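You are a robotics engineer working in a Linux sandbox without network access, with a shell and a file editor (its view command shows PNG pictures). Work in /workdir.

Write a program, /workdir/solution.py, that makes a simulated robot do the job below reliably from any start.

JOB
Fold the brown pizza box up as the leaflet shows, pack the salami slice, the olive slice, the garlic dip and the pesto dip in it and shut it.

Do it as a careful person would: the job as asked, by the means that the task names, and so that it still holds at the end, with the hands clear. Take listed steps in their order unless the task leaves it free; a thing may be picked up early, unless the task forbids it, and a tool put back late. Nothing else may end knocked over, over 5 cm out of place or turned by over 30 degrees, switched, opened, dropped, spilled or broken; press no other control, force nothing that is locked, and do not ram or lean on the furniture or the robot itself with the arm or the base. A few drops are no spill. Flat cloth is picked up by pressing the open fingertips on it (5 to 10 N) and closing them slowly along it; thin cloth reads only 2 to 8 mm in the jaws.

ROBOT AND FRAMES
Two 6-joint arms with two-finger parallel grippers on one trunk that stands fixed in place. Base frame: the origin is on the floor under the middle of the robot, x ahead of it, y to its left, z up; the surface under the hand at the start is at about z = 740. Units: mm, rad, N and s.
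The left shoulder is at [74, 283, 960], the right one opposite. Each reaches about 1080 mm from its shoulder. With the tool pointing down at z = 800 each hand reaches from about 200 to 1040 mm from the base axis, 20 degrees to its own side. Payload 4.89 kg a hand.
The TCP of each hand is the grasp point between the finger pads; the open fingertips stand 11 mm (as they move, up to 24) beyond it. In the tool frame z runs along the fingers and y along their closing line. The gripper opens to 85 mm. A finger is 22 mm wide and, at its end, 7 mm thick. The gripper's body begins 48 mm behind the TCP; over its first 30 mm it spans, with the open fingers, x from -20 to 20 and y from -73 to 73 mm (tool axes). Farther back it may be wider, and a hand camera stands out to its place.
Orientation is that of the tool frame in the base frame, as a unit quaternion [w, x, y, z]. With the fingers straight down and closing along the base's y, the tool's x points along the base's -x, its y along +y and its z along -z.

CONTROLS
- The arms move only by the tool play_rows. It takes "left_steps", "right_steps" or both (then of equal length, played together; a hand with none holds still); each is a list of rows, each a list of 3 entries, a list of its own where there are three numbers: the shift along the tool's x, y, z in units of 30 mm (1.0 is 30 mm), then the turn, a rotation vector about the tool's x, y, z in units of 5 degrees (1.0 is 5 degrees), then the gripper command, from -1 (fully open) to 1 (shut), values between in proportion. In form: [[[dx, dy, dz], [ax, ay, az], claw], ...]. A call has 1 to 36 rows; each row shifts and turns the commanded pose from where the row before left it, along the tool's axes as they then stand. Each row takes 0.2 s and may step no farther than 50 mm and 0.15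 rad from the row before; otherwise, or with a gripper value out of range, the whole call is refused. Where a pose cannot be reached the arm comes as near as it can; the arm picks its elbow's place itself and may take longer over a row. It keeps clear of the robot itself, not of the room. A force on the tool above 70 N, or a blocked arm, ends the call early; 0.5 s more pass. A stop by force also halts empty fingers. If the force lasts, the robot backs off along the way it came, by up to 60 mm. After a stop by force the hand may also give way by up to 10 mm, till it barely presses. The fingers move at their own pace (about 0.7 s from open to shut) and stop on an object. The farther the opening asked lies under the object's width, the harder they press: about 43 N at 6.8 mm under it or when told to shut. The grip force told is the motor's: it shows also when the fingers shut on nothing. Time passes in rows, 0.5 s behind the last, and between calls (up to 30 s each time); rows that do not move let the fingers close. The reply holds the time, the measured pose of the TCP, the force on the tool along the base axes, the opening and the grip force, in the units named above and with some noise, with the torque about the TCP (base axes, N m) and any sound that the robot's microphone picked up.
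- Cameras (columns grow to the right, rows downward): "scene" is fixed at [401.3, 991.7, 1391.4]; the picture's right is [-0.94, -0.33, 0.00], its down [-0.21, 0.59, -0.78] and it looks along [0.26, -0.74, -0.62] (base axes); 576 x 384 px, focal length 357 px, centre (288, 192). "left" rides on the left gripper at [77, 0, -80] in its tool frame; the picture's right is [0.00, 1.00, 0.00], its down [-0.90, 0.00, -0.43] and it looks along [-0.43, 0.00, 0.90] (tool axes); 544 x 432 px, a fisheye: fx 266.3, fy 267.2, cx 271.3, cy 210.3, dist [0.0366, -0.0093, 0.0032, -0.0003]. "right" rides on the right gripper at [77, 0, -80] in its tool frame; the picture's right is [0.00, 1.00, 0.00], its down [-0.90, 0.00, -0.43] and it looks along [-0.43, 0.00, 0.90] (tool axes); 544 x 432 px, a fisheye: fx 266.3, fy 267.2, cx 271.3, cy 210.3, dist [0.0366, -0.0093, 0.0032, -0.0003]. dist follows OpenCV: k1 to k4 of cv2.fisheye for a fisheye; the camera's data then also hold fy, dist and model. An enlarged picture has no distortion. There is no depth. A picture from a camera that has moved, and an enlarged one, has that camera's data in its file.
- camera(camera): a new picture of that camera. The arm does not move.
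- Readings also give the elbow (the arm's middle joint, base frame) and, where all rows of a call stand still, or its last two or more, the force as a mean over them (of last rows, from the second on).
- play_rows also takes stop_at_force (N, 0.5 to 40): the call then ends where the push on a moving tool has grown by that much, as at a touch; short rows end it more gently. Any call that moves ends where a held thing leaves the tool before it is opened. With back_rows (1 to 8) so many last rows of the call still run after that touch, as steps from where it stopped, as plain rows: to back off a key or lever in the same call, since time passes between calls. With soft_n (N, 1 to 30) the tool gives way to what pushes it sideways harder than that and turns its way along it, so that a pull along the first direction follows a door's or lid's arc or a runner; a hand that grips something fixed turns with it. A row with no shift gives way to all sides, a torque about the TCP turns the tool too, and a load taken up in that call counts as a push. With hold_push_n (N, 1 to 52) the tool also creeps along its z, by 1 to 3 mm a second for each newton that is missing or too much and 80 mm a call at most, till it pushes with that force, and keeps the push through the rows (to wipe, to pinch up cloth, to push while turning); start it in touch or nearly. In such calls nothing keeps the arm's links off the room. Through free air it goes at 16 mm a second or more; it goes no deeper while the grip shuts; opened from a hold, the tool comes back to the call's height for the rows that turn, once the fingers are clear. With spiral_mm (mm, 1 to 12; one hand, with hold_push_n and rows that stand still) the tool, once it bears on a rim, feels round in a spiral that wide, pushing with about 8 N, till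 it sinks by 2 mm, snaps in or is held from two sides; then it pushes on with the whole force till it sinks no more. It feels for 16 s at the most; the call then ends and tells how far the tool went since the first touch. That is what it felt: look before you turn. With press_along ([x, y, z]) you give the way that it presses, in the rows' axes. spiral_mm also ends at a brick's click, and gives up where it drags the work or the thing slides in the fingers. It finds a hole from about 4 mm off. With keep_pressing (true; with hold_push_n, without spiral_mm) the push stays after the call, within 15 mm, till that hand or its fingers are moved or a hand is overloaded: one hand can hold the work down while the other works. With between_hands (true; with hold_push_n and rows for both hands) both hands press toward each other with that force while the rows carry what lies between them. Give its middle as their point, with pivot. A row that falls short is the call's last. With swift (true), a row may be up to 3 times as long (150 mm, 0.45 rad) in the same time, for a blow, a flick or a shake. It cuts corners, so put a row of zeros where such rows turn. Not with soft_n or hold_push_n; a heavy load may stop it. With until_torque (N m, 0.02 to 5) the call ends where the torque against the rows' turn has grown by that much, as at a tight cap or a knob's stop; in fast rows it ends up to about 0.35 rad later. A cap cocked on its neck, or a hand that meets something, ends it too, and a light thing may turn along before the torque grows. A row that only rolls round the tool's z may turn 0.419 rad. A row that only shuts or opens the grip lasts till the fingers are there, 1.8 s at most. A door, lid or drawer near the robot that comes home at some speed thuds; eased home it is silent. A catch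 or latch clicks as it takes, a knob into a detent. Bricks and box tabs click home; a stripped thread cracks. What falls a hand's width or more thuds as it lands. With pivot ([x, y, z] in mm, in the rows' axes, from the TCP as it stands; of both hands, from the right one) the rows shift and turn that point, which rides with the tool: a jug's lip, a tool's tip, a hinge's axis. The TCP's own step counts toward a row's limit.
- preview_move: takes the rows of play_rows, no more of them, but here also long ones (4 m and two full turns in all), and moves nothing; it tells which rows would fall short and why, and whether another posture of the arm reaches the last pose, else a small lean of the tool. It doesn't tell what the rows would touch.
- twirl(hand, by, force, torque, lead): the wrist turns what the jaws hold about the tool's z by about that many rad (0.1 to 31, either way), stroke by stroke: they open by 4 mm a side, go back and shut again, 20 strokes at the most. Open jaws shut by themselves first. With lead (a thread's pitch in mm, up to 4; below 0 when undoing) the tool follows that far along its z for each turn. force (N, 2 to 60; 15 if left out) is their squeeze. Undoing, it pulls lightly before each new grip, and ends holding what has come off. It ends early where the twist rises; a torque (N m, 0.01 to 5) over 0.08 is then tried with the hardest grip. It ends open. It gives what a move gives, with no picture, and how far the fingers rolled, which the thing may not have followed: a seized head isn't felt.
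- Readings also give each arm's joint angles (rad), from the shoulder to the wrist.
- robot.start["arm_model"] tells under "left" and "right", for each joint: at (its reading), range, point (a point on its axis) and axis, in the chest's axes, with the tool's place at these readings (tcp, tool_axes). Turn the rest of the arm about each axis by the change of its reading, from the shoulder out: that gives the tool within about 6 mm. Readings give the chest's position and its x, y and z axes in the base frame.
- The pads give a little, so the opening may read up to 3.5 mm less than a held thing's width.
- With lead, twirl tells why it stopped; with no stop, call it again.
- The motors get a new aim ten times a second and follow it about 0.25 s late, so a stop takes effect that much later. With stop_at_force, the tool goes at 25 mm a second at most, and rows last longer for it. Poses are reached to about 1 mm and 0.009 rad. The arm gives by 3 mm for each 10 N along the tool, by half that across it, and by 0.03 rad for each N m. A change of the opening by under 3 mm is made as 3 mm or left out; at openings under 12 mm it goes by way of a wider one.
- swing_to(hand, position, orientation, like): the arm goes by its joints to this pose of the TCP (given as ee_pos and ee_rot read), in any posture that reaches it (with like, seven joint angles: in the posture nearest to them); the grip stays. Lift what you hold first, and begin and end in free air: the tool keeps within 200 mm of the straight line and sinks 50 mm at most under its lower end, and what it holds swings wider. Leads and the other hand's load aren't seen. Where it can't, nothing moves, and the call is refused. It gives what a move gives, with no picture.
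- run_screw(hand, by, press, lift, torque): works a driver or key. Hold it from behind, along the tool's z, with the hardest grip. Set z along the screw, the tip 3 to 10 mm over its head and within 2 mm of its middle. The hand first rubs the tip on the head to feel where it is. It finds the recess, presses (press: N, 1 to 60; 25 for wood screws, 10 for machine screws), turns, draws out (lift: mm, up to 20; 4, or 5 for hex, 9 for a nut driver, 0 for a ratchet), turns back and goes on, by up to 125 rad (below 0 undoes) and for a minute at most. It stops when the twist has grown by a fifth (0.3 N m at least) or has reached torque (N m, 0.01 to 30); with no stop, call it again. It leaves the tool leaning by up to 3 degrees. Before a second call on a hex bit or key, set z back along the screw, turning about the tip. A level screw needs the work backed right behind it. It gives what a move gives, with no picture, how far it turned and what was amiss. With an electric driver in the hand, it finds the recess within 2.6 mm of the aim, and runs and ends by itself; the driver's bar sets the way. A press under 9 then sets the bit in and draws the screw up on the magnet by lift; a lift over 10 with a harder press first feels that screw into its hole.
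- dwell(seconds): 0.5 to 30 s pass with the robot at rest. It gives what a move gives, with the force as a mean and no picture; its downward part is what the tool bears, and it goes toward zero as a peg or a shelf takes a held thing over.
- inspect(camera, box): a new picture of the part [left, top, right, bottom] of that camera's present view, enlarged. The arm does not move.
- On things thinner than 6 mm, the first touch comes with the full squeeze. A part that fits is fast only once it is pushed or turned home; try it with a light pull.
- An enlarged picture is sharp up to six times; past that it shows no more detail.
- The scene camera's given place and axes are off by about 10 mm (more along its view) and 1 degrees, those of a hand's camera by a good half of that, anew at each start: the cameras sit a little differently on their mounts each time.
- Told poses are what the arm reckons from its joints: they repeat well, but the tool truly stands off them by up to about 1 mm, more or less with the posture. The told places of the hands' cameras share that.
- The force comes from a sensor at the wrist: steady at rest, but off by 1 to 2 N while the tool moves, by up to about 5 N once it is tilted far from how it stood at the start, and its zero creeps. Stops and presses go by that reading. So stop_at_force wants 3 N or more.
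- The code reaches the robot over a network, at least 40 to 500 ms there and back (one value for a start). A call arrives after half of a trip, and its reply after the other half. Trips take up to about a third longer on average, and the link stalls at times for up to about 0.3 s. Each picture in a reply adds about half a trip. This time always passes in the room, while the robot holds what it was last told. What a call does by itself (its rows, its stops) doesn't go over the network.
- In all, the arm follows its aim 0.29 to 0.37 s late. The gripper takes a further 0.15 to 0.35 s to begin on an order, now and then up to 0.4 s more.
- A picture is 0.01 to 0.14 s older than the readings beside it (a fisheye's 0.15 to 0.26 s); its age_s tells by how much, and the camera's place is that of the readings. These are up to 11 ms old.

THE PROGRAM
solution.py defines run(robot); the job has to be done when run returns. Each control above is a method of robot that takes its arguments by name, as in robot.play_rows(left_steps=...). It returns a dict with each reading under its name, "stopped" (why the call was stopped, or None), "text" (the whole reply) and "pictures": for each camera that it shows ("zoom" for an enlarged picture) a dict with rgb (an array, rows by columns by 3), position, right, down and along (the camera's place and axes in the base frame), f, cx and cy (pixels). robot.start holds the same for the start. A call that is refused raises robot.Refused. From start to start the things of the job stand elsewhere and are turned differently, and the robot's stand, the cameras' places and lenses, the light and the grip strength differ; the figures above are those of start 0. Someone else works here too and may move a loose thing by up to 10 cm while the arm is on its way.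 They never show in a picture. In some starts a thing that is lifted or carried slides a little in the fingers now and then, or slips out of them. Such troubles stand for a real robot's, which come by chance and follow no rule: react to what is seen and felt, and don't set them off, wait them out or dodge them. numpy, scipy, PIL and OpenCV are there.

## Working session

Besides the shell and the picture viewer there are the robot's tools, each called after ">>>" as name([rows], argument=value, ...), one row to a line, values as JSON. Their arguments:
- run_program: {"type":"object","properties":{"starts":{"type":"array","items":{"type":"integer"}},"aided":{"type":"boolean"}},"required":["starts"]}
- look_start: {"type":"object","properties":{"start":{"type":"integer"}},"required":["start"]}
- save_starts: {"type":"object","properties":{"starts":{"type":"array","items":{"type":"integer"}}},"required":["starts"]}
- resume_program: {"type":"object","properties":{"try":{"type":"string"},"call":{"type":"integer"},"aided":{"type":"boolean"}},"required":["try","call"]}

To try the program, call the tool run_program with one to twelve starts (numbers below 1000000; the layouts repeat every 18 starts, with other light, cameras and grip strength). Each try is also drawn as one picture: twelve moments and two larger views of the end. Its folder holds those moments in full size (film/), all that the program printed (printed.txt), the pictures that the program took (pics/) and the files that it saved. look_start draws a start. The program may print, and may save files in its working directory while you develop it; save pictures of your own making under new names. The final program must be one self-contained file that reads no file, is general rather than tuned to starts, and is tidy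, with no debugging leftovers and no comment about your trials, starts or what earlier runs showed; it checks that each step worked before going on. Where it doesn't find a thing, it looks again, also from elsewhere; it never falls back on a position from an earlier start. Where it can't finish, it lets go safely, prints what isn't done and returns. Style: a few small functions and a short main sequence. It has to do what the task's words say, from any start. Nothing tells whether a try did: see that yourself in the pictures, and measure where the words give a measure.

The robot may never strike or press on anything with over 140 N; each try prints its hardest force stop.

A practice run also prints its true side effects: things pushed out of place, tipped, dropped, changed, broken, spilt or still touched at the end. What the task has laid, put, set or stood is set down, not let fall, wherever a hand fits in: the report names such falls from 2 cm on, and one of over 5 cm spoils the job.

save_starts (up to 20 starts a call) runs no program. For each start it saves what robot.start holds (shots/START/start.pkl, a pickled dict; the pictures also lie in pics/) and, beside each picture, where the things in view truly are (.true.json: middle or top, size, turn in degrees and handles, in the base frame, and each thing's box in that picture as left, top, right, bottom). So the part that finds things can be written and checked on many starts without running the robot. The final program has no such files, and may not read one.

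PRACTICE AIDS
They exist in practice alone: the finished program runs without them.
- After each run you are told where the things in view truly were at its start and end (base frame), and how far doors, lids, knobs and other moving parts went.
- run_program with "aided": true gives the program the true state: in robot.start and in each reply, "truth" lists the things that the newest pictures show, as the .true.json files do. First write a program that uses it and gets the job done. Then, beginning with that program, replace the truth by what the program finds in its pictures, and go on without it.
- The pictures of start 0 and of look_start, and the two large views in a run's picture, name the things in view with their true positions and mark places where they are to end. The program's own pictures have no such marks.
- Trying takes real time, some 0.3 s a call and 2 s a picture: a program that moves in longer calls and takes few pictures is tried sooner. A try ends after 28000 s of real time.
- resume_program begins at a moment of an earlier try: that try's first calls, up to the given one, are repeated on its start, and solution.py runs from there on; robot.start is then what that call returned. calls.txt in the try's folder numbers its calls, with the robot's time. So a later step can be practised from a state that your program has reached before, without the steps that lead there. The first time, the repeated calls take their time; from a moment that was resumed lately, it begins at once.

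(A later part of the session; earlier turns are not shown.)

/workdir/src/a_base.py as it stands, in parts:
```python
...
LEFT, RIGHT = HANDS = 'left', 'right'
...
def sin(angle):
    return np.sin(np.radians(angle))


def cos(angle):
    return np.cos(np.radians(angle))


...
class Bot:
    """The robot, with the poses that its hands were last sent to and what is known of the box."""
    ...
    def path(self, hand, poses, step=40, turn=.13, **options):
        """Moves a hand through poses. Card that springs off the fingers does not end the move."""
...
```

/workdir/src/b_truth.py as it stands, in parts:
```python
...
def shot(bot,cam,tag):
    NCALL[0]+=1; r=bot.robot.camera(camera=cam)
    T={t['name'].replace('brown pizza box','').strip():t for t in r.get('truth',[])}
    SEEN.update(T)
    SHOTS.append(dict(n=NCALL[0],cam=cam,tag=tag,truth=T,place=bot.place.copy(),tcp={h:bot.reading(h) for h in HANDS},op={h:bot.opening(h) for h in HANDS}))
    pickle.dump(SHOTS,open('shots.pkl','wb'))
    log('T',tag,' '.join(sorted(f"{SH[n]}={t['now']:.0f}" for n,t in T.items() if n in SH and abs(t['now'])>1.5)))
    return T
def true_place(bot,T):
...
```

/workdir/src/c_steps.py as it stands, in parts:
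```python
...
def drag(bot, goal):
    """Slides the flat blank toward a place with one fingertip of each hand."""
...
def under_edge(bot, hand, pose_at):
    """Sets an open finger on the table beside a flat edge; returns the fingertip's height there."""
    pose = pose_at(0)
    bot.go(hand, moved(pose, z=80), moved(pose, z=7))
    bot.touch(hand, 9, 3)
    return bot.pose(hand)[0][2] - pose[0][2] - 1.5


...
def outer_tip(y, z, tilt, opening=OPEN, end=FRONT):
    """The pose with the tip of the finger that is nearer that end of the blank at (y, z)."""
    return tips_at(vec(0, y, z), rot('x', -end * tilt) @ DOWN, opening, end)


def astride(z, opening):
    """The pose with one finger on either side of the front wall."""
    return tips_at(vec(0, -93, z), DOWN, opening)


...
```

>>> run_program(starts=[12,0,15,8], aided=true)

```text
start 12: the program ran to its end; ended at 699 s after 282 calls; force stops 0; side effects: none; picture: runs/043_start12/film.png
truly, at the start (base frame, mm): brown pizza box middle [814.0, 304.0, 741.0], turned 33.0 degrees; salami slice middle [791.0, -80.0, 760.0], turned -78.0 degrees; brown pizza box inside top [813.0, 306.0, 743.0], turned 33.0 degrees; olive slice middle [871.0, -64.0, 760.0], turned -78.0 degrees; garlic dip middle [946.0, -13.0, 763.0], turned -78.0 degrees; pesto dip middle [999.0, -74.0, 763.0], turned -78.0 degrees; brown pizza box left lid wing middle [593.0, 449.0, 741.0], turned to 0.0 degrees (shut 90.0, open 0.0); bristle head middle [678.0, -325.0, 759.0], turned -90.0 degrees; soap valve middle [748.0, -255.0, 752.0], turned -90.0 degrees; brown pizza box left back ear middle [651.0, 343.0, 741.0], turned to 0.0 degrees (shut 90.0, open 0.0); pump spring middle [778.0, -325.0, 753.0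], turned -90.0 degrees; brown pizza box lid middle [685.0, 504.0, 741.0], turned to -0.0 degrees (shut 90.0, open 0.0); brown pizza box back wall middle [748.0, 407.0, 741.0], turned to -0.0 degrees (shut 90.0, open 0.0); pump piston middle [848.0, -280.0, 754.0], turned -90.0 degrees; brown pizza box left side middle [716.0, 241.0, 741.0], turned to 0.0 degrees (shut 90.0, open 0.0); brown pizza box lid flap middle [624.0, 598.0, 741.0], turned to 0.0 degrees (shut 90.0, open 0.0)
truly, at the end (base frame, mm): brown pizza box inside top [767.0, 194.0, 743.0], turned 21.0 degrees; brown pizza box wall top middle [801.0, 106.0, 792.0], turned to 87.3 degrees (shut 90.0, open 0.0); serving board middle [889.0, -60.0, 745.0], turned -78.0 degrees; brown pizza box front wall middle [802.0, 102.0, 767.0], turned to 89.4 degrees (shut 90.0, open 0.0); brown pizza box lid flap middle [798.0, 113.0, 772.0], turned to 87.4 degrees (shut 90.0, open 0.0); brown pizza box inner wall middle [799.0, 109.0, 767.0], turned to 91.8 degrees (shut 90.0, open 0.0); brown pizza box lid middle [765.0, 200.0, 792.0], turned to 92.3 degrees (shut 90.0, open 0.0); brown pizza box back wall middle [732.0, 284.0, 767.0], turned to 87.5 degrees (shut 90.0, open 0.0); soap valve middle [748.0, -255.0, 752.0], turned -90.0 degrees; brown pizza box left lid wing middle [686.0, 166.0, 772.0], turned to 93.3 degrees (shut 90.0, open 0.0); brown pizza box left side middle [682.0, 160.0, 767.0], turned to 90.7 degrees (shut 90.0, open 0.0); brown pizza box right side middle [853.0, 226.0, 767.0], turned to 89.4 degrees (shut 90.0, open 0.0); pump piston middle [848.0, -280.0, 754.0], turned -90.0 degrees; pump spring middle [778.0, -325.0, 753.0], turned -90.0 degrees; bristle head middle [678.0, -325.0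, 759.0], turned -90.0 degrees; leaflet middle [1072.0, 283.0, 885.0], turned -88.0 degrees
truly, parts that move: brown pizza box left lid wing turns from 90 (shut) to 0 (open) degrees: 0 at the start, -0.1 to 156.4 on the way, 93.3 at the end; brown pizza box left back ear turns from 90 (shut) to 0 (open) degrees: 0 at the start, -9.3 to 144.8 on the way, 89.5 at the end; brown pizza box lid turns from 90 (shut) to 0 (open) degrees: -0 at the start, -0.5 to 92.3 on the way, 92.3 at the end; brown pizza box back wall turns from 90 (shut) to 0 (open) degrees: -0 at the start, -0 to 90.5 on the way, 87.5 at the end; brown pizza box left side turns from 90 (shut) to 0 (open) degrees: 0 at the start, 0 to 139.1 on the way, 90.7 at the end; brown pizza box lid flap turns from 90 (shut) to 0 (open) degrees: 0 at the start, -0.3 to 111.7 on the way, 87.4 at the end; brown pizza box right back ear turns from 90 (shut) to 0 (open) degrees: 0 at the start, -4.4 to 143.9 on the way, 89.4 at the end; brown pizza box right side turns from 90 (shut) to 0 (open) degrees: 0 at the start, 0 to 136.7 on the way, 89.4 at the end

start 0: the program ran to its end; ended at 628 s after 258 calls; force stops 1, the hardest at 76 N; side effects: pizza box front is still touched; pizza box lid is still touched; pizza box flap is still touched; picture: runs/043_start0/film.png
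truly, at the start (base frame, mm): brown pizza box middle [662.0, 275.0, 741.0], turned 18.0 degrees; salami slice middle [921.0, -108.0, 760.0], turned 73.0 degrees; brown pizza box inside top [662.0, 276.0, 743.0], turned 18.0 degrees; olive slice middle [843.0, -83.0, 760.0], turned 73.0 degrees; garlic dip middle [753.0, -92.0, 763.0], turned 73.0 degrees; pesto dip middle [736.0, -13.0, 763.0], turned 73.0 degrees; pump piston middle [698.0, -280.0, 754.0], turned -90.0 degrees; pump spring middle [628.0, -325.0, 753.0], turned -90.0 degrees; soap valve middle [598.0, -255.0, 752.0], turned -90.0 degrees; brown pizza box left back ear middle [515.0, 355.0, 741.0], turned to 0.0 degrees (shut 90.0, open 0.0); brown pizza box back wall middle [625.0, 391.0, 741.0], turned to -0.0 degrees (shut 90.0, open 0.0); brown pizza box left side middle [551.0, 239.0, 741.0], turned to 0.0 degrees (shut 90.0, open 0.0); leaflet middle [887.0, -440.0, 873.0], turned -90.0 degrees; brown pizza box left lid wing middle [487.0, 473.0, 741.0], turned to 0.0 degrees (shut 90.0, open 0.0); bristle head middle [528.0, -325.0, 759.0], turned -90.0 degrees; brown pizza box lid middle [590.0, 502.0, 741.0], turned to 0.0 degrees (shut 90.0, open 0.0)
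truly, at the end (base frame, mm): brown pizza box middle [616.0, 210.0, 742.0], turned 1.0 degrees; salami slice middle [591.0, 177.0, 754.0], turned 1.0 degrees; brown pizza box inside top [616.0, 212.0, 743.0], turned 1.0 degrees; olive slice middle [588.0, 252.0, 754.0], turned 1.0 degrees; garlic dip middle [671.0, 180.0, 757.0], turned 48.0 degrees; pesto dip middle [669.0, 254.0, 757.0], turned 43.0 degrees; brown pizza box front wall middle [618.0, 114.0, 768.0], turned to 90.5 degrees (shut 90.0, open 0.0); brown pizza box wall top middle [618.0, 118.0, 792.0], turned to 88.2 degrees (shut 90.0, open 0.0); brown pizza box lid flap middle [610.0, 458.0, 917.0], turned to 12.2 degrees (shut 90.0, open 0.0); brown pizza box inner wall middle [618.0, 121.0, 768.0], turned to 90.9 degrees (shut 90.0, open 0.0); brown pizza box lid middle [612.0, 404.0, 820.0], turned to 58.7 degrees (shut 90.0, open 0.0); brown pizza box left lid wing middle [505.0, 403.0, 823.0], turned to 0.1 degrees (shut 90.0, open 0.0); brown pizza box right lid wing middle [718.0, 409.0, 823.0], turned to 0.1 degrees (shut 90.0, open 0.0); brown pizza box left side middle [525.0, 208.0, 767.0], turned to 91.1 degrees (shut 90.0, open 0.0); brown pizza box right side middle [707.0, 212.0, 767.0], turned to 91.1 degrees (shut 90.0, open 0.0); brown pizza box back wall middle [613.0, 332.0, 741.0], turned to 0.3 degrees (shut 90.0, open 0.0)
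truly, parts that move: brown pizza box left back ear turns from 90 (shut) to 0 (open) degrees: 0 at the start, -10.4 to 145.8 on the way, 86.7 at the end; brown pizza box back wall turns from 90 (shut) to 0 (open) degrees: -0 at the start, -0.2 to 0.5 on the way, 0.3 at the end; brown pizza box left side turns from 90 (shut) to 0 (open) degrees: 0 at the start, 0 to 139.6 on the way, 91.1 at the end; brown pizza box left lid wing turns from 90 (shut) to 0 (open) degrees: 0 at the start, 0 to 0.2 on the way, 0.1 at the end; brown pizza box lid turns from 90 (shut) to 0 (open) degrees: 0 at the start, -0.5 to 58.7 on the way, 58.7 at the end; brown pizza box right back ear turns from 90 (shut) to 0 (open) degrees: 0 at the start, -7.6 to 145 on the way, 86 at the end; brown pizza box right side turns from 90 (shut) to 0 (open) degrees: 0 at the start, 0 to 138.3 on the way, 91.1 at the end; brown pizza box right lid wing turns from 90 (shut) to 0 (open) degrees: 0 at the start, 0 to 0.1 on the way, 0.1 at the end
Not done: an arm ran into something

start 15: the program crashed; ended at 555 s after 203 calls; force stops 0; side effects: none; picture: runs/043_start15/film.png
truly, at the start (base frame, mm): brown pizza box middle [813.0, 68.0, 741.0], turned 19.0 degrees; salami slice middle [1025.0, -189.0, 760.0], turned 114.0 degrees; brown pizza box inside top [812.0, 69.0, 743.0], turned 19.0 degrees; olive slice middle [950.0, -223.0, 760.0], turned 114.0 degrees; garlic dip middle [889.0, -289.0, 763.0], turned 114.0 degrees; pesto dip middle [823.0, -242.0, 763.0], turned 114.0 degrees; brown pizza box left lid wing middle [633.0, 261.0, 741.0], turned to 0.0 degrees (shut 90.0, open 0.0); brown pizza box left back ear middle [663.0, 144.0, 741.0], turned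 to 0.0 degrees (shut 90.0, open 0.0); bristle head middle [678.0, -475.0, 759.0], turned -90.0 degrees; brown pizza box lid middle [735.0, 293.0, 741.0], turned to 0.0 degrees (shut 90.0, open 0.0); brown pizza box back wall middle [773.0, 183.0, 741.0], turned to -0.0 degrees (shut 90.0, open 0.0); soap valve middle [748.0, -405.0, 752.0], turned -90.0 degrees; brown pizza box left side middle [702.0, 30.0, 741.0], turned to 0.0 degrees (shut 90.0, open 0.0); brown pizza box lid flap middle [698.0, 399.0, 741.0], turned to 0.0 degrees (shut 90.0, open 0.0); pump spring middle [778.0, -475.0, 753.0], turned -90.0 degrees; brown pizza box right lid wing middle [835.0, 331.0, 741.0], turned to 0.0 degrees (shut 90.0, open 0.0)
truly, at the end (base frame, mm): brown pizza box middle [722.0, 200.0, 741.0], turned 14.0 degrees; salami slice middle [1025.0, -189.0, 760.0], turned 114.0 degrees; brown pizza box inside top [721.0, 202.0, 743.0], turned 14.0 degrees; olive slice middle [711.0, 177.0, 753.0], turned -159.0 degrees; garlic dip middle [889.0, -289.0, 763.0], turned 114.0 degrees; pesto dip middle [823.0, -242.0, 763.0], turned 114.0 degrees; serving board middle [934.0, -230.0, 745.0], turned 114.0 degrees; brown pizza box lid flap middle [652.0, 476.0, 894.0], turned to 65.6 degrees (shut 90.0, open 0.0); brown pizza box right lid wing middle [755.0, 420.0, 840.0], turned to 94.1 degrees (shut 90.0, open 0.0); brown pizza box lid middle [670.0, 407.0, 822.0], turned to -0.0 degrees (shut 90.0, open 0.0); brown pizza box left lid wing middle [589.0, 378.0, 840.0], turned to 93.2 degrees (shut 90.0, open 0.0); pump piston middle [848.0, -430.0, 754.0], turned -90.0 degrees; soap valve middle [748.0, -405.0, 752.0], turned -90.0 degrees; brown pizza box right back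 ear middle [765.0, 311.0, 771.0], turned to 82.8 degrees (shut 90.0, open 0.0); brown pizza box back wall middle [693.0, 314.0, 756.0], turned to 34.7 degrees (shut 90.0, open 0.0); brown pizza box left back ear middle [632.0, 277.0, 771.0], turned to 83.2 degrees (shut 90.0, open 0.0)
truly, parts that move: brown pizza box left lid wing turns from 90 (shut) to 0 (open) degrees: 0 at the start, 0 to 155.8 on the way, 93.2 at the end; brown pizza box left back ear turns from 90 (shut) to 0 (open) degrees: 0 at the start, -8.4 to 140.4 on the way, 83.2 at the end; brown pizza box lid turns from 90 (shut) to 0 (open) degrees: 0 at the start, -0.6 to 12.7 on the way, -0 at the end; brown pizza box back wall turns from 90 (shut) to 0 (open) degrees: -0 at the start, -0.4 to 88.8 on the way, 34.7 at the end; brown pizza box left side turns from 90 (shut) to 0 (open) degrees: 0 at the start, 0 to 138.6 on the way, 79.5 at the end; brown pizza box lid flap turns from 90 (shut) to 0 (open) degrees: 0 at the start, -0.1 to 111.6 on the way, 65.6 at the end; brown pizza box right lid wing turns from 90 (shut) to 0 (open) degrees: 0 at the start, 0 to 157.3 on the way, 94.1 at the end; brown pizza box right back ear turns from 90 (shut) to 0 (open) degrees: 0 at the start, -6.5 to 140.3 on the way, 82.8 at the end
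Traceback (most recent call last):
  File "solution.py", line 681, in run
    pack(bot)
    ~~~~^^^^^
  File "solution.py", line 558, in pack
    pack_one(bot, food)
    ~~~~~~~~^^^^^^^^^^^
  File "solution.py", line 530, in pack_one
    heading, lean = plan
    ^^^^^^^^^^^^^
TypeError: cannot unpack non-iterable NoneType object

start 8: the program ran to its end; ended at 651 s after 259 calls; force stops 1, the hardest at 92 N; side effects: pizza box front is still touched; pizza box lid is still touched; pizza box flap is still touched; picture: runs/043_start8/film.png
truly, at the start (base frame, mm): brown pizza box middle [774.0, 219.0, 741.0], turned 11.0 degrees; salami slice middle [838.0, -121.0, 760.0], turned -89.0 degrees; brown pizza box inside top [774.0, 221.0, 743.0], turned 11.0 degrees; olive slice middle [920.0, -119.0, 760.0], turned -89.0 degrees; garlic dip middle [1002.0, -83.0, 763.0], turned -89.0 degrees; pesto dip middle [1044.0, -152.0, 763.0], turned -89.0 degrees; brown pizza box left back ear middle [637.0, 316.0, 741.0], turned to 0.0 degrees (shut 90.0, open 0.0); brown pizza box left side middle [660.0, 197.0, 741.0], turned to 0.0 degrees (shut 90.0, open 0.0); brown pizza box back wall middle [751.0, 339.0, 741.0], turned to -0.0 degrees (shut 90.0, open 0.0); brown pizza box left lid wing middle [624.0, 436.0, 741.0], turned to 0.0 degrees (shut 90.0, open 0.0); soap valve middle [698.0, -305.0, 752.0], turned -90.0 degrees; bristle head middle [628.0, -375.0, 759.0], turned -90.0 degrees; brown pizza box left front ear middle [683.0, 77.0, 741.0], turned to -0.0 degrees (shut 90.0, open 0.0); pump spring middle [728.0, -375.0, 753.0], turned -90.0 degrees; brown pizza box lid middle [730.0, 453.0, 741.0], turned to 0.0 degrees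 (shut 90.0, open 0.0); pump piston middle [798.0, -330.0, 754.0], turned -90.0 degrees
truly, at the end (base frame, mm): brown pizza box middle [725.0, 129.0, 743.0], turned 15.0 degrees; salami slice middle [707.0, 90.0, 756.0], turned -165.0 degrees; brown pizza box inside top [725.0, 130.0, 745.0], turned 15.0 degrees; olive slice middle [689.0, 164.0, 754.0], turned -165.0 degrees; garlic dip middle [785.0, 113.0, 759.0], turned -94.0 degrees; pesto dip middle [983.0, -89.0, 763.0], turned -89.0 degrees; brown pizza box front wall middle [750.0, 36.0, 770.0], turned to 90.5 degrees (shut 90.0, open 0.0); brown pizza box wall top middle [749.0, 40.0, 795.0], turned to 88.5 degrees (shut 90.0, open 0.0); brown pizza box inner wall middle [748.0, 43.0, 770.0], turned to 90.7 degrees (shut 90.0, open 0.0); brown pizza box lid flap middle [666.0, 355.0, 912.0], turned to 73.7 degrees (shut 90.0, open 0.0); brown pizza box lid middle [676.0, 319.0, 820.0], turned to 54.1 degrees (shut 90.0, open 0.0); brown pizza box left lid wing middle [572.0, 294.0, 823.0], turned to 0.1 degrees (shut 90.0, open 0.0); brown pizza box right lid wing middle [778.0, 348.0, 823.0], turned to 0.1 degrees (shut 90.0, open 0.0); brown pizza box left side middle [637.0, 106.0, 768.0], turned to 91.1 degrees (shut 90.0, open 0.0); brown pizza box right side middle [813.0, 152.0, 768.0], turned to 91.0 degrees (shut 90.0, open 0.0); brown pizza box back wall middle [695.0, 246.0, 743.0], turned to 3.4 degrees (shut 90.0, open 0.0)
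truly, parts that move: brown pizza box left back ear turns from 90 (shut) to 0 (open) degrees: 0 at the start, -10.8 to 144.5 on the way, 85.9 at the end; brown pizza box left side turns from 90 (shut) to 0 (open) degrees: 0 at the start, 0 to 139.8 on the way, 91.1 at the end; brown pizza box back wall turns from 90 (shut) to 0 (open) degrees: -0 at the start, -0.2 to 3.4 on the way, 3.4 at the end; brown pizza box left lid wing turns from 90 (shut) to 0 (open) degrees: 0 at the start, 0 to 0.2 on the way, 0.1 at the end; brown pizza box left front ear turns from 90 (shut) to 0 (open) degrees: -0 at the start, -10.8 to 147.5 on the way, 90.9 at the end; brown pizza box lid turns from 90 (shut) to 0 (open) degrees: 0 at the start, -0.6 to 55.2 on the way, 54.1 at the end; brown pizza box right back ear turns from 90 (shut) to 0 (open) degrees: 0 at the start, -6.4 to 144.8 on the way, 85.8 at the end; brown pizza box right side turns from 90 (shut) to 0 (open) degrees: 0 at the start, 0 to 137.7 on the way, 91 at the end
Not done: an arm ran into something
```

```bash
cd /workdir; for s in 12 0 8 15; do echo "== $s"; grep -E "raise_lid|bear1|raised" -A1 runs/043_start$s/log.txt | grep -v "^--" | cut -c1-200 | tail -14; done; echo; grep -E " T | at |food|NOTE" runs/043_start15/log.txt | tail -32 | cut -c1-150
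```

```text
== 12
140 T bear1 FW=89 IW=91 LBE=86 LFE=90 LS=91 RBE=86 RFE=90 RS=90 WT=88
140    at (761.9 197.2 19.9)
141 raise_lid l (0.8 334.4 20.8) d (0.8 0.5 0.1) F (0.8 -0.9 -0.5) op 85.2 | (-4.5 0.3 44.1) 
142 raise_lid l (0.3 333.8 11.6) d (-0.5 -0.6 -0.2) F (0.6 -0.7 -0.3) op 85.2 | (-4.8 0.3 44.1) 
143 raise_lid l (-0.5 327.6 100.1) d (-0.5 -0.6 -0.4) F (0.1 -0.5 -2.5) op 85.2 | (-4.1 0.4 43.9) 
144 raise_lid l (-1.2 20.3 257.8) d (-1.2 0.4 0.7) F (0.7 0.4 0.1) op 85.2 | (-3.7 1.2 43.9) 
145 dwell (0.6 0.5 -0.4) (-3.9 -0.2 44.1)
146 raise_lid l (-0.4 293.7 354.6) d (-0.4 -0.0 -0.1) F (1.0 -1.1 -1.6) op 85.2 | (-3.4 0.7 44.0) 
147 look l (34.3 109.7 300.2) d (-0.7 -0.3 0.2) F (0.5 -0.6 -0.3) op 85.2 | (-3.3 1.5 44.2) 
148 T raised BW=37 FW=89 IW=91 LBE=87 LFE=90 LS=91 RBE=86 RFE=90 RS=90 WT=88
148    at (762.9 197.2 19.9)
== 0
132 T bear1 FW=89 IW=91 LBE=87 LFE=90 LS=91 RBE=86 RFE=90 RS=92 WT=88
132    at (611.4 220.8 0.9)
133 raise_lid l (0.0 333.6 20.6) d (0.0 -0.2 -0.1) F (-0.2 -0.2 0.5) op 85.2 | (-5.2 -2.8 45.4) 
134 raise_lid l (0.9 333.8 14.1) d (0.0 0.0 0.0) F (-0.8 -0.6 1.1) op 85.2 | (-4.2 -2.2 44.7) TOUCH
135 raise_lid l (0.0 333.3 101.9) d (0.0 5.2 1.4) F (1.2 8.9 2.1) op 85.5 | (-4.6 -2.2 44.5) 
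136 raise_lid l (0.1 20.8 258.9) d (0.1 0.8 1.8) F (-0.0 -0.5 0.2) op 85.2 | (-4.0 -2.0 44.2) 
137 dwell (-0.1 -0.4 0.4) (-4.1 -2.4 44.4)
138 raise_lid l (-0.1 295.2 354.9) d (-0.1 1.5 0.2) F (0.1 -0.3 -0.4) op 85.2 | (-3.7 -1.6 44.2) 
139 look l (35.7 110.7 301.4) d (0.7 0.7 1.4) F (-0.1 -0.4 0.1) op 85.2 | (-3.4 -0.5 44.0) 
140 T raised FW=89 IW=91 LBE=87 LFE=90 LS=91 RBE=86 RFE=90 RS=91 WT=88
140    at (612.0 220.8 1.1)
== 8
133 T bear1 FW=89 IW=91 LBE=86 LFE=90 LS=91 RBE=86 RFE=90 RS=91 WT=89
133    at (716.2 142.4 14.3)
134 raise_lid l (0.6 333.4 21.0) d (0.6 -0.5 0.3) F (-0.3 -0.0 0.4) op 85.2 | (-5.8 1.4 45.5) 
135 raise_lid l (1.0 333.5 14.1) d (0.0 0.0 0.0) F (-1.0 0.2 1.2) op 85.2 | (-5.7 1.7 45.5) TOUCH
136 raise_lid l (0.2 336.0 102.5) d (0.2 7.8 2.0) F (-2.2 17.9 1.3) op 85.7 | (-5.2 1.0 44.8) 
137 raise_lid l (-0.4 20.9 258.3) d (-0.4 0.9 1.2) F (-0.0 -0.1 -0.1) op 85.2 | (-5.7 1.8 45.4) 
138 dwell (0.2 -0.0 0.0) (-5.6 0.8 45.1)
139 raise_lid l (-1.3 295.4 354.7) d (-1.3 1.6 0.0) F (-0.9 0.3 -1.5) op 85.2 | (-5.1 1.4 45.2) 
140 look l (34.9 112.0 301.8) d (-0.1 2.0 1.8) F (-0.3 0.1 0.1) op 85.2 | (-5.5 0.6 45.5) 
141 T raised FW=89 IW=91 LBE=86 LFE=90 LS=91 RBE=86 RFE=90 RS=91 WT=89
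141    at (717.0 142.2 14.4)
== 15
133 T bear1 FW=17 IW=44 LBE=84 LFE=85 LS=80 RBE=83 RFE=76 RS=80 WT=44
133    at (745.9 149.6 20.1)
134 raise_lid l (0.5 333.7 21.4) d (0.5 -0.2 0.7) F (-0.1 -0.5 0.4) op 85.2 | (-7.1 1.2 44.4) 
135 raise_lid l (0.7 333.9 12.5) d (0.2 0.2 0.1) F (-0.1 -1.0 0.7) op 85.2 | (-6.4 0.9 44.0) 
136 raise_lid l (0.4 328.2 100.1) d (0.4 0.0 -0.4) F (-1.3 -0.5 -3.0) op 85.2 | (-6.2 1.2 43.5) 
137 raise_lid l (-0.4 19.6 257.5) d (-0.4 -0.4 0.4) F (0.2 0.3 0.6) op 85.2 | (-6.5 2.0 44.0) 
138 dwell (0.1 0.4 1.3) (-4.7 0.3 43.1)
139 raise_lid l (-0.3 293.5 354.4) d (-0.3 -0.2 -0.3) F (-0.6 -0.8 -1.2) op 85.2 | (-5.1 -0.4 42.9) 
140 look l (35.4 111.3 300.2) d (0.4 1.3 0.2) F (-0.1 -0.2 0.8) op 85.2 | (-4.7 0.6 44.3) 
141 T raised BW=37 FW=17 IW=44 LBE=84 LFE=85 LS=80 RBE=83 RFE=76 RS=80 WT=44
141    at (746.9 149.2 19.9)

141 T raised BW=37 FW=17 IW=44 LBE=84 LFE=85 LS=80 RBE=83 RFE=76 RS=80 WT=44
141    at (746.9 149.2 19.9)
143 NOTE fork 2.9
153 T wing-1 BW=37 FW=17 IW=44 LBE=84 LFE=85 LS=80 RBE=83 RFE=76 RS=80 WT=44
153    at (748.9 149.8 20.1)
155 NOTE fork 2.9
165 T wing1 BW=38 FW=17 IW=44 LBE=83 LFE=85 LS=80 RBE=83 RFE=76 RS=80 WT=44
165    at (749.3 149.8 20.3)
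167 NOTE fork 2.9
172 T flap BW=38 FW=17 IW=44 LBE=83 LFE=85 LS=80 RBE=83 RFE=76 RS=80 WT=44
172    at (749.1 150.2 20.6)
177 find_food r (26.0 -399.5 189.7) d (0.4 0.8 -0.3) F (-0.1 -0.3 0.3) op 84.8 | (-0.7 -1.2 -0.6) 
178 T food FL=66 FW=17 IW=44 LW=93 RW=94 WT=44
178 food [1025.0, -189.0, 760.0] 114.0 0
179 find_food r (26.3 -400.8 189.7) d (0.7 -0.5 -0.3) F (-0.6 -0.4 0.6) op 84.8 | (-0.6 -1.1 -0.7) 
180 T food FL=66 FW=17 IW=44 LW=93 RW=94 WT=44
180 food [950.0, -223.0, 760.0] 114.0 0
182 T hover FL=66 FW=17 IW=44 LW=93 RW=94 WT=44
184 NOTE grip 46.0 1.4
186 T lifted FL=66 FW=17 IW=44 LW=93 RW=94 WT=44
187 NOTE carried 46.0 1.1
188 T over BW=35 FW=28 IW=55 LBE=83 LFE=85 LS=80 RBE=83 RFE=79 RS=80 WT=56
189 T watch BW=35 FW=28 IW=55 LBE=83 LFE=85 LS=80 RBE=83 RFE=79 RS=80 WT=56
196 T packed FL=66 FW=28 IW=55 LFE=85 LS=80 RBE=83 RFE=79 RS=80 RW=94 WT=56
197 find_food r (24.5 -398.9 191.7) d (-1.1 1.5 1.7) F (-0.6 -0.5 0.8) op 84.8 | (-0.6 -1.6 -1.2) 
198 T food BW=35 FL=66 LBE=83 LW=93 RBE=83 RW=94
198 food [1025.0, -189.0, 760.0] 114.0 0
199 pull_closer r (170.1 -412.0 109.8) d (0.0 0.0 0.0) F (-0.8 0.2 0.0) op 39.6 | (-0.6 -1.5 -0.5) right hand out of reach, approached as far as the a
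200 pull_closer r (174.3 -412.6 66.7) d (0.0 0.0 0.0) F (-0.9 0.0 0.4) op 39.6 | (-0.4 -0.8 -0.9) right hand out of reach, approached as far as the ar
202 find_food r (24.9 -399.5 189.4) d (-0.7 0.8 -0.6) F (-0.2 -0.6 0.2) op 85.2 | (-0.5 -1.2 -0.8) 
203 T food BW=35 FL=66 LBE=83 LW=93 RBE=83 RW=94
203 food [1025.0, -189.0, 760.0] 114.0 0
```

View /workdir/runs/043_start12/film.png

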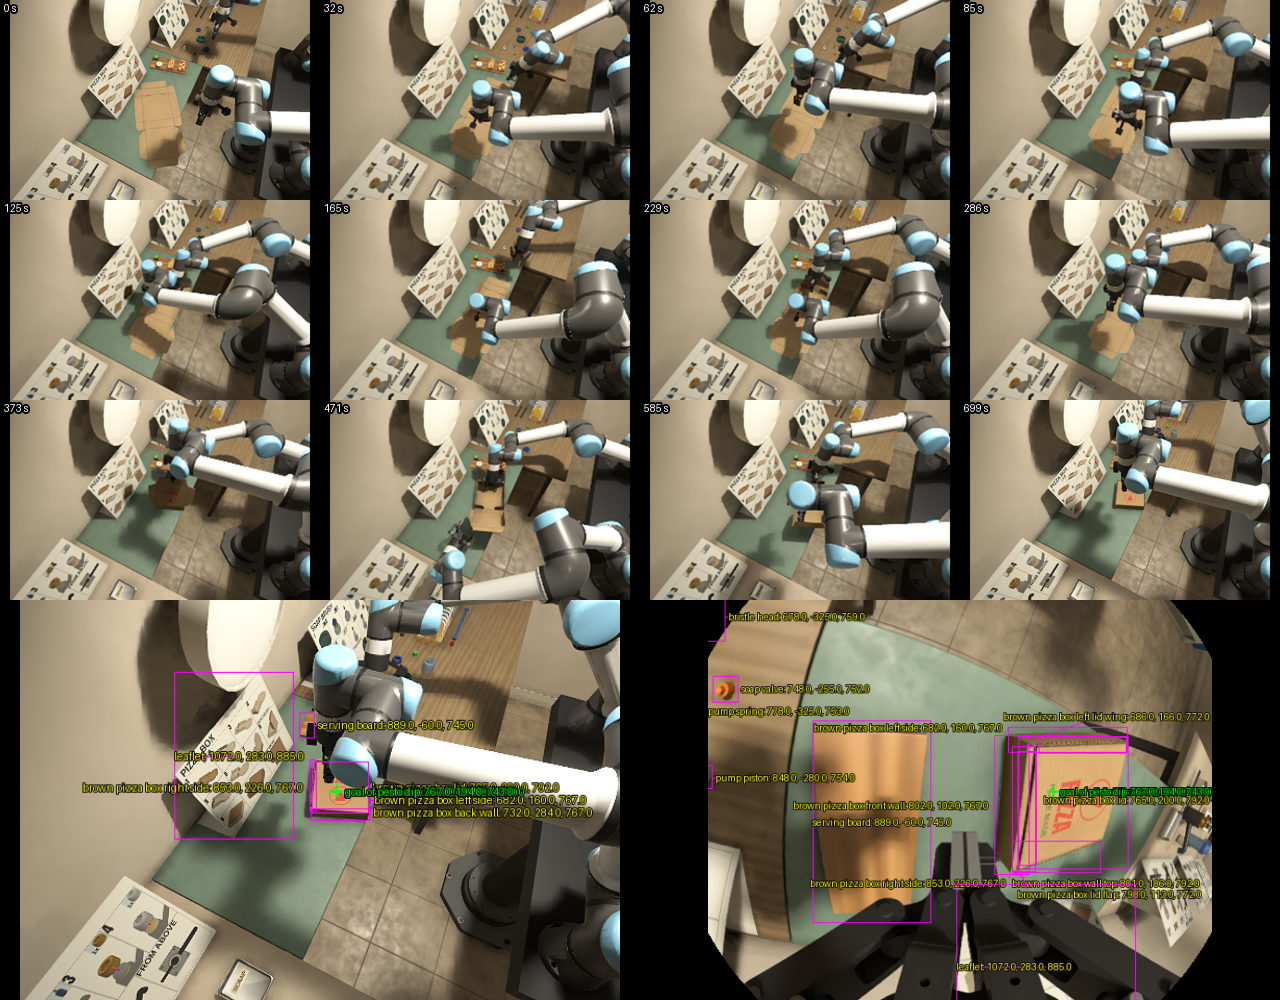

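```bash
cd /workdir; grep -nE "fold_front|seat_front|front|seated|ear1|NOTE (pinch|seat|wall)|turn_tray" -A0 runs/043_start15/log.txt | cut -d: -f2- | cut -c1-170 | head -40; for s in 0 8; do grep -E "fold_front|NOTE (pinch|seat|wall)" runs/043_start$s/log.txt | cut -c1-110; done; grep -E "NOTE (grip|carried)|food \[|hover" runs/043_start8/log.txt | cut -c1-70
```

```text
80 T ear1 LFE=85 LS=82 RFE=83 RS=79
--
81 fold_front r (0.1 -163.9 19.9) d (0.1 0.5 -0.8) F (-0.1 -0.5 0.9) op 85.2 | (-5.1 -1.5 45.1) 
82 fold_front r (-0.1 -163.8 14.0) d (0.0 0.0 0.0) F (0.3 -0.3 1.2) op 85.2 | (-4.9 -1.7 44.3) TOUCH
83 fold_front r (1.0 -91.7 57.6) d (1.0 -1.6 -0.4) F (0.5 -4.7 0.8) op 85.2 | (-4.9 -2.5 44.0) 
84 fold_front r (1.4 -105.7 15.4) d (1.4 -4.8 2.9) F (-1.2 -12.0 7.0) op 85.5 | (-4.8 -1.7 43.9) 
85 fold_front r (0.2 -93.5 79.5) d (0.2 -1.9 -0.7) F (-0.6 -2.7 -1.2) op 85.2 | (-5.6 0.3 44.6) 
86 fold_front r (-0.0 -110.2 67.2) d (-0.0 -1.2 0.3) F (-0.7 -2.7 1.8) op 45.6 | (-4.9 -0.5 44.3) 
87 fold_front r (0.4 -103.5 67.0) d (0.4 -1.2 1.6) F (-0.4 -2.4 2.8) op 36.8 | (-4.8 -0.6 44.2) 
88 fold_front r (0.3 -96.9 66.2) d (0.3 -0.9 2.0) F (2.0 -1.0 4.1) op 32.0 | (-4.7 -1.1 44.1) 
89 fold_front r (0.2 -87.8 67.5) d (0.2 -0.5 7.5) F (-1.8 -3.1 13.2) op 28.9 | (-4.3 -0.5 43.6) 
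90 fold_front r (0.2 -86.9 53.5) d (0.0 0.0 0.0) F (0.0 4.3 0.5) op 24.8 | (-5.3 0.9 43.9) stopped in row 4 (right hand): the held thing left the tool; the commanded pose
91 fold_front r (0.4 -87.6 52.6) d (0.4 -0.6 2.3) F (-0.5 2.5 4.8) op 24.8 | (-5.0 0.5 43.9) 
92 fold_front r (0.4 -88.0 39.6) d (0.4 -0.5 2.2) F (0.0 2.2 4.7) op 24.8 | (-5.3 0.7 44.0) 
93 fold_front r (0.3 -89.3 40.5) d (0.3 3.2 -1.2) F (2.5 12.4 -2.4) op 18.9 | (-5.2 -1.1 44.4) 
94 fold_front r (0.3 -91.6 41.3) d (0.3 1.4 -0.3) F (0.9 7.7 -1.4) op 14.4 | (-4.9 -1.5 44.2) 
94 NOTE pinch 14.4
95 fold_front r (0.0 -94.7 97.3) d (0.0 -1.7 -0.4) F (0.5 -0.4 -0.5) op 40.4 | (-4.9 -1.5 43.9) 
--
99 T front FW=51 IW=55 LFE=85 LS=83 RFE=83 RS=82 WT=55
--
100 seat_front r (0.8 -92.8 85.9) d (0.8 -0.7 1.5) F (-0.1 -0.2 3.9) op 0.0 | (-4.7 -2.4 44.0) 
101 seat_front r (0.8 -92.3 85.4) d (0.0 0.0 0.0) F (-0.7 0.4 0.8) op 0.0 | (-4.9 -2.1 44.2) TOUCH
102 seat_front r (0.6 -88.9 76.0) d (-0.2 3.4 -9.4) F (-10.9 -3.2 44.5) op 0.0 | (-4.9 -1.3 43.2) 
102 NOTE seat 51.6
103 seat_front r (0.3 -90.4 92.1) d (-0.5 1.9 -33.3) F (0.1 -0.6 -0.3) op 0.0 | (-5.3 -1.6 45.8) 
104 seat_front r (0.7 -90.9 120.7) d (0.4 -0.5 0.7) F (-0.2 -1.1 -0.1) op 0.0 | (-5.3 -1.8 46.3) 
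--
106 T seated FW=51 IW=55 LFE=85 LS=83 RFE=83 RS=82 WT=53
--
112 turn_tray r (-0.8 -93.7 104.3) d (-0.8 -0.7 1.1) F (0.2 -0.2 0.1) op 35.6 | (0.1 -0.8 -0.1) 
113 turn_tray r (-0.1 -93.6 52.5) d (-0.1 -0.6 -0.1) F (-0.2 -1.2 1.2) op 2.9 | (-0.4 -0.7 0.2) 
113 NOTE wall 2.9
114 turn_tray r (30.2 -133.0 122.8) d (-0.5 -0.4 0.2) F (0.1 -0.2 0.3) op 36.0 | (-0.3 -0.7 0.3) 
--
133 T bear1 FW=17 IW=44 LBE=84 LFE=85 LS=80 RBE=83 RFE=76 RS=80 WT=44
81 fold_front r (0.0 -164.3 21.0) d (0.0 0.0 0.3) F (-0.2 0.1 0.5) op 85.2 | (-4.3 -1.6 44.4) 
82 fold_front r (0.4 -164.1 13.9) d (0.0 0.0 0.0) F (-1.5 0.9 2.4) op 85.2 | (-3.6 -1.5 44.0) TOUCH
83 fold_front r (-0.1 -91.1 57.9) d (-0.1 -1.1 -0.1) F (0.2 -3.5 1.1) op 85.2 | (-3.4 0.8 44.3) 
84 fold_front r (-0.3 -105.1 14.6) d (-0.3 -4.3 2.2) F (-2.0 -14.4 7.2) op 85.5 | (-2.8 1.8 43.8) 
85 fold_front r (-0.7 -92.8 80.2) d (-0.7 -1.2 -0.0) F (-0.9 -3.0 -0.5) op 85.2 | (-3.1 1.0 43.6) 
86 fold_front r (-0.4 -110.0 66.7) d (-0.4 -1.1 -0.2) F (0.8 -1.9 0.2) op 45.2 | (-3.0 1.0 43.9) 
87 fold_front r (-0.3 -102.6 68.7) d (-0.3 -0.4 3.3) F (-0.2 -0.6 6.3) op 37.6 | (-2.8 1.0 43.7) 
88 fold_front r (-0.1 -95.9 66.3) d (-0.1 0.1 2.1) F (-0.1 -0.7 4.2) op 31.6 | (-2.9 0.9 43.7) 
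89 fold_front r (-0.3 -86.5 64.6) d (-0.3 0.7 4.6) F (0.4 2.6 6.6) op 27.2 | (-2.9 0.6 43.8) 
90 fold_front r (-0.4 -86.5 55.2) d (-0.4 0.5 4.9) F (0.5 0.4 8.3) op 24.1 | (-2.8 0.8 43.7) 
91 fold_front r (-0.7 -86.5 39.1) d (-0.7 1.0 1.7) F (-1.0 2.5 4.3) op 23.1 | (-3.0 0.8 43.8) 
92 fold_front r (-0.7 -90.5 40.4) d (-0.7 2.0 -1.3) F (1.2 8.1 -3.0) op 15.6 | (-2.8 -0.1 44.2) 
93 fold_front r (-0.6 -92.9 40.5) d (-0.6 0.1 -1.1) F (-1.7 0.5 -1.1) op 9.2 | (-2.7 0.1 43.9) 
93 NOTE pinch 9.2
94 fold_front r (-0.1 -93.2 97.7) d (-0.1 -0.2 -0.0) F (-0.7 0.5 0.1) op 40.0 | (-2.7 0.4 43.8) 
101 NOTE seat 52.1
112 NOTE wall 9.6
81 fold_front r (-0.6 -164.2 21.0) d (-0.6 0.1 0.3) F (-0.1 0.2 0.1) op 84.8 | (-5.2 -0.0 43.5) 
82 fold_front r (0.4 -164.2 14.4) d (0.0 0.0 0.0) F (-0.6 -0.5 1.8) op 85.2 | (-5.1 -0.3 43.5) TOUCH
83 fold_front r (0.3 -91.9 59.0) d (0.3 -1.9 1.0) F (1.4 -3.5 0.8) op 85.2 | (-5.2 0.1 43.8) 
84 fold_front r (0.2 -105.5 16.3) d (0.2 -4.7 3.4) F (-0.7 -11.7 7.7) op 85.7 | (-5.0 1.1 43.2) 
85 fold_front r (-0.1 -93.1 79.8) d (-0.1 -1.5 -0.4) F (0.9 -1.1 -0.2) op 85.2 | (-5.6 1.8 43.9) 
86 fold_front r (-0.5 -110.6 66.9) d (-0.5 -1.7 0.0) F (0.1 0.3 0.0) op 46.1 | (-5.5 1.7 43.8) 
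87 fold_front r (-0.5 -103.2 67.2) d (-0.5 -0.9 1.8) F (0.0 0.7 2.5) op 37.6 | (-5.3 1.7 43.5) 
88 fold_front r (-0.4 -97.0 66.8) d (-0.4 -1.0 2.6) F (-0.9 -0.1 4.9) op 32.0 | (-5.0 1.4 43.1) 
89 fold_front r (-0.3 -88.1 68.8) d (-0.3 -0.9 8.8) F (-3.8 -2.7 15.6) op 28.4 | (-4.8 1.8 42.8) 
90 fold_front r (-0.5 -86.5 54.3) d (0.0 0.0 0.0) F (0.6 0.2 1.7) op 23.6 | (-4.7 1.9 46.6) stopped in row 4 (
91 fold_front r (-0.4 -86.4 53.4) d (-0.4 0.6 3.1) F (-2.1 0.6 7.0) op 23.6 | (-3.6 1.1 44.4) 
92 fold_front r (-0.1 -86.6 38.7) d (-0.1 0.9 1.3) F (0.8 3.3 4.7) op 24.0 | (-4.1 1.1 44.9) 
93 fold_front r (-0.3 -90.0 39.6) d (-0.3 2.5 -2.1) F (1.2 9.3 -1.8) op 16.3 | (-5.1 -0.4 46.0) 
94 fold_front r (-0.3 -92.6 40.2) d (-0.3 0.4 -1.4) F (0.7 3.1 -0.5) op 10.4 | (-5.1 -0.4 46.4) 
94 NOTE pinch 10.4
95 fold_front r (-0.1 -92.7 97.1) d (-0.1 0.3 -0.6) F (-0.7 -0.3 -0.9) op 40.5 | (-4.9 -0.0 46.1) 
102 NOTE seat 52.7
113 NOTE wall 9.5
178 food [838.0, -121.0, 760.0] -89.0 0
180 food [838.0, -121.0, 760.0] -89.0 0
182 T hover FL=24 FW=89 IW=91 LFE=90 LID=11 RFE=90 RS=91 WT=88
184 NOTE grip 46.1 1.7
187 NOTE carried 46.1 1.2
198 food [920.0, -119.0, 760.0] -89.0 0
200 T hover FL=24 FW=89 IW=91 LFE=90 LID=11 RFE=90 RS=91 WT=88
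202 NOTE grip 44.9 1.9
205 NOTE carried 44.4 2.5
216 food [1002.0, -83.0, 763.0] -89.0 0
218 T hover FL=24 FW=89 IW=91 LID=12 RFE=90 RS=91 WT=88
220 NOTE grip 43.5 11.9
223 NOTE carried 43.5 11.8
234 food [1044.0, -152.0, 763.0] -89.0 0
236 T hover FL=24 LBE=86 LID=12 RBE=86 RFE=90
238 NOTE grip 39.3 0.1
241 NOTE carried 39.3 0.0
```

```bash
cd /workdir
sed -n '78,82p' runs/043_start15/calls.txt | cut -c1-120
cat > src/exp.py <<'E'

def T(bot,tag,cam=LEFT): return shot(bot,cam,tag)
def to_roll(bot):
    def lifting(angle):
        radius = 104 - np.interp(angle, [3, 8, 17, 25], [5.5, 4.5, 4, 6])
        tilt = np.interp(angle, [1.5, 5, 12, 20], [4, 12, 30, 45])
        return outer_tip(-96.5 - radius * cos(angle), radius * sin(angle) - .5, tilt)
    def standing(angle):
        radius = np.interp(angle, [40, 90], [46, 38])
        y = -96.5 - radius * cos(angle) - np.interp(angle, [40, 90], [0, 2])
        return outer_tip(y, radius * sin(angle), np.interp(angle, [30, 90], [4, 30]))
    floor = under_edge(bot, RIGHT, lambda z: outer_tip(-206, z, 4))
    bot.path(RIGHT, [outer_tip(y, floor, 4) for y in (-201, -198, -195.5, -195)]
             + [lifting(a) for a in (1.5, 3, 5, 8, 11, 14, 17, 20, 22.5)]
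             + [outer_tip(*p) for p in ((-185, 40.5, 45), (-180, 42, 45), (-174, 43, 45), (-166, 43, 38),
                                        (-156, 43, 28), (-144, 43, 18), (-130, 40, 10))], turn=.07); T(bot,'up')
    bot.path(RIGHT, [outer_tip(-146, 35, 6), outer_tip(-153, 20, 4)]
             + [outer_tip(y, floor, 4) for y in (-153, -147, -143.5, -142.5)], step=10); T(bot,'down')
    bot.path(RIGHT, [standing(a) for a in (3, 7, 12, 18, 25, 32, 40, 50, 60, 70, 80, 90)]); T(bot,'90')
    bot.path(RIGHT, [outer_tip(-99, 37, 66)]); T(bot,'tilt')
    for z, tilt, opening in (37, 64, 45), (36, 45, 37), (36, 27, 31), (35, 4, 27), (26, 0, 24), (13, 0, 23):
        bot.path(RIGHT, [outer_tip(-99, z, tilt, opening)], step=2.5, turn=.05); true_place(Bot(bot.robot),T(bot,'roll'))
def run(robot):
    bot=Bot(robot); bot.gap[LEFT]=50; true_place(bot,T(bot,'',RIGHT))
    to_roll(bot)
    bot.path(RIGHT, [outer_tip(-99, 17, 0, 13)], step=1.2); T(bot,'pinch')
    bot.path(RIGHT, [astride(17, 3)] * 4); T(bot,'pinch')
    bot.path(RIGHT, [astride(17, 0)] * 4); T(bot,'pinch0')
    for z in (20,23):
        bot.path(RIGHT, [astride(z, 0)] * 3); T(bot,f'z{z}')
    print(open('log.txt').read()[-10:])
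E
cat src/a_base.py src/b_truth.py src/c_steps.py src/exp.py > solution.py
```

```text
78 198.6 s play_rows
79 200.4 s play_rows
80 200.5 s camera
81 202.2 s play_rows
82 203.5 s play_rows
```

>>> resume_program(try="043_start15", call=80, aided=true)

```text
start 15: the program ran to its end; ended at 245 s after 34 calls; force stops 0; side effects: pizza box is still touched; pizza box front is still touched; pizza box inner is still touched; picture: runs/044_start15/film.png
truly, at the start (base frame, mm): brown pizza box middle [813.0, 68.0, 741.0], turned 19.0 degrees; salami slice middle [1025.0, -189.0, 760.0], turned 114.0 degrees; brown pizza box inside top [812.0, 69.0, 743.0], turned 19.0 degrees; olive slice middle [950.0, -223.0, 760.0], turned 114.0 degrees; garlic dip middle [889.0, -289.0, 763.0], turned 114.0 degrees; pesto dip middle [823.0, -242.0, 763.0], turned 114.0 degrees; brown pizza box left lid wing middle [633.0, 261.0, 741.0], turned to 0.0 degrees (shut 90.0, open 0.0); brown pizza box left back ear middle [663.0, 144.0, 741.0], turned to 0.0 degrees (shut 90.0, open 0.0); bristle head middle [678.0, -475.0, 759.0], turned -90.0 degrees; brown pizza box lid middle [735.0, 293.0, 741.0], turned to 0.0 degrees (shut 90.0, open 0.0); brown pizza box back wall middle [773.0, 183.0, 741.0], turned to -0.0 degrees (shut 90.0, open 0.0); soap valve middle [748.0, -405.0, 752.0], turned -90.0 degrees; brown pizza box left side middle [702.0, 30.0, 741.0], turned to 0.0 degrees (shut 90.0, open 0.0); brown pizza box lid flap middle [698.0, 399.0, 741.0], turned to 0.0 degrees (shut 90.0, open 0.0); pump spring middle [778.0, -475.0, 753.0], turned -90.0 degrees; brown pizza box right lid wing middle [835.0, 331.0, 741.0], turned to 0.0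 degrees (shut 90.0, open 0.0)
truly, at the end (base frame, mm): brown pizza box middle [763.0, 140.0, 742.0], turned 0.0 degrees; salami slice middle [1025.0, -189.0, 760.0], turned 114.0 degrees; brown pizza box inside top [763.0, 141.0, 743.0], turned 0.0 degrees; olive slice middle [950.0, -223.0, 760.0], turned 114.0 degrees; garlic dip middle [889.0, -289.0, 763.0], turned 114.0 degrees; pesto dip middle [823.0, -242.0, 763.0], turned 114.0 degrees; brown pizza box inner wall middle [764.0, 50.0, 770.0], turned to 108.8 degrees (shut 90.0, open 0.0); brown pizza box wall top middle [764.0, 47.0, 794.0], turned to 71.3 degrees (shut 90.0, open 0.0); brown pizza box front wall middle [764.0, 43.0, 768.0], turned to 89.9 degrees (shut 90.0, open 0.0); brown pizza box left front ear middle [701.0, 46.0, 768.0], turned to 89.6 degrees (shut 90.0, open 0.0); brown pizza box back wall middle [762.0, 261.0, 742.0], turned to 0.8 degrees (shut 90.0, open 0.0); brown pizza box left side middle [671.0, 139.0, 767.0], turned to 88.7 degrees (shut 90.0, open 0.0); brown pizza box right side middle [855.0, 140.0, 767.0], turned to 88.5 degrees (shut 90.0, open 0.0); brown pizza box left back ear middle [670.0, 260.0, 766.0], turned to -0.5 degrees (shut 90.0, open 0.0); brown pizza box right back ear middle [855.0, 262.0, 766.0], turned to -0.6 degrees (shut 90.0, open 0.0); brown pizza box lid middle [761.0, 378.0, 742.0], turned to -0.6 degrees (shut 90.0, open 0.0)
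truly, parts that move: brown pizza box left lid wing turns from 90 (shut) to 0 (open) degrees: 0 at the start, 0 to 0.1 on the way, 0.1 at the end; brown pizza box left back ear turns from 90 (shut) to 0 (open) degrees: 0 at the start, -8.4 to 0 on the way, -0.5 at the end; brown pizza box lid turns from 90 (shut) to 0 (open) degrees: 0 at the start, -0.6 to 0 on the way, -0.6 at the end; brown pizza box back wall turns from 90 (shut) to 0 (open) degrees: -0 at the start, -0 to 0.8 on the way, 0.8 at the end; brown pizza box left side turns from 90 (shut) to 0 (open) degrees: 0 at the start, 0 to 138.6 on the way, 88.7 at the end; brown pizza box lid flap turns from 90 (shut) to 0 (open) degrees: 0 at the start, 0 to 0.2 on the way, 0.2 at the end; brown pizza box right lid wing turns from 90 (shut) to 0 (open) degrees: 0 at the start, 0 to 0.1 on the way, 0.1 at the end; brown pizza box right back ear turns from 90 (shut) to 0 (open) degrees: 0 at the start, -6.5 to 0.1 on the way, -0.6 at the end
=88 WT=71
```

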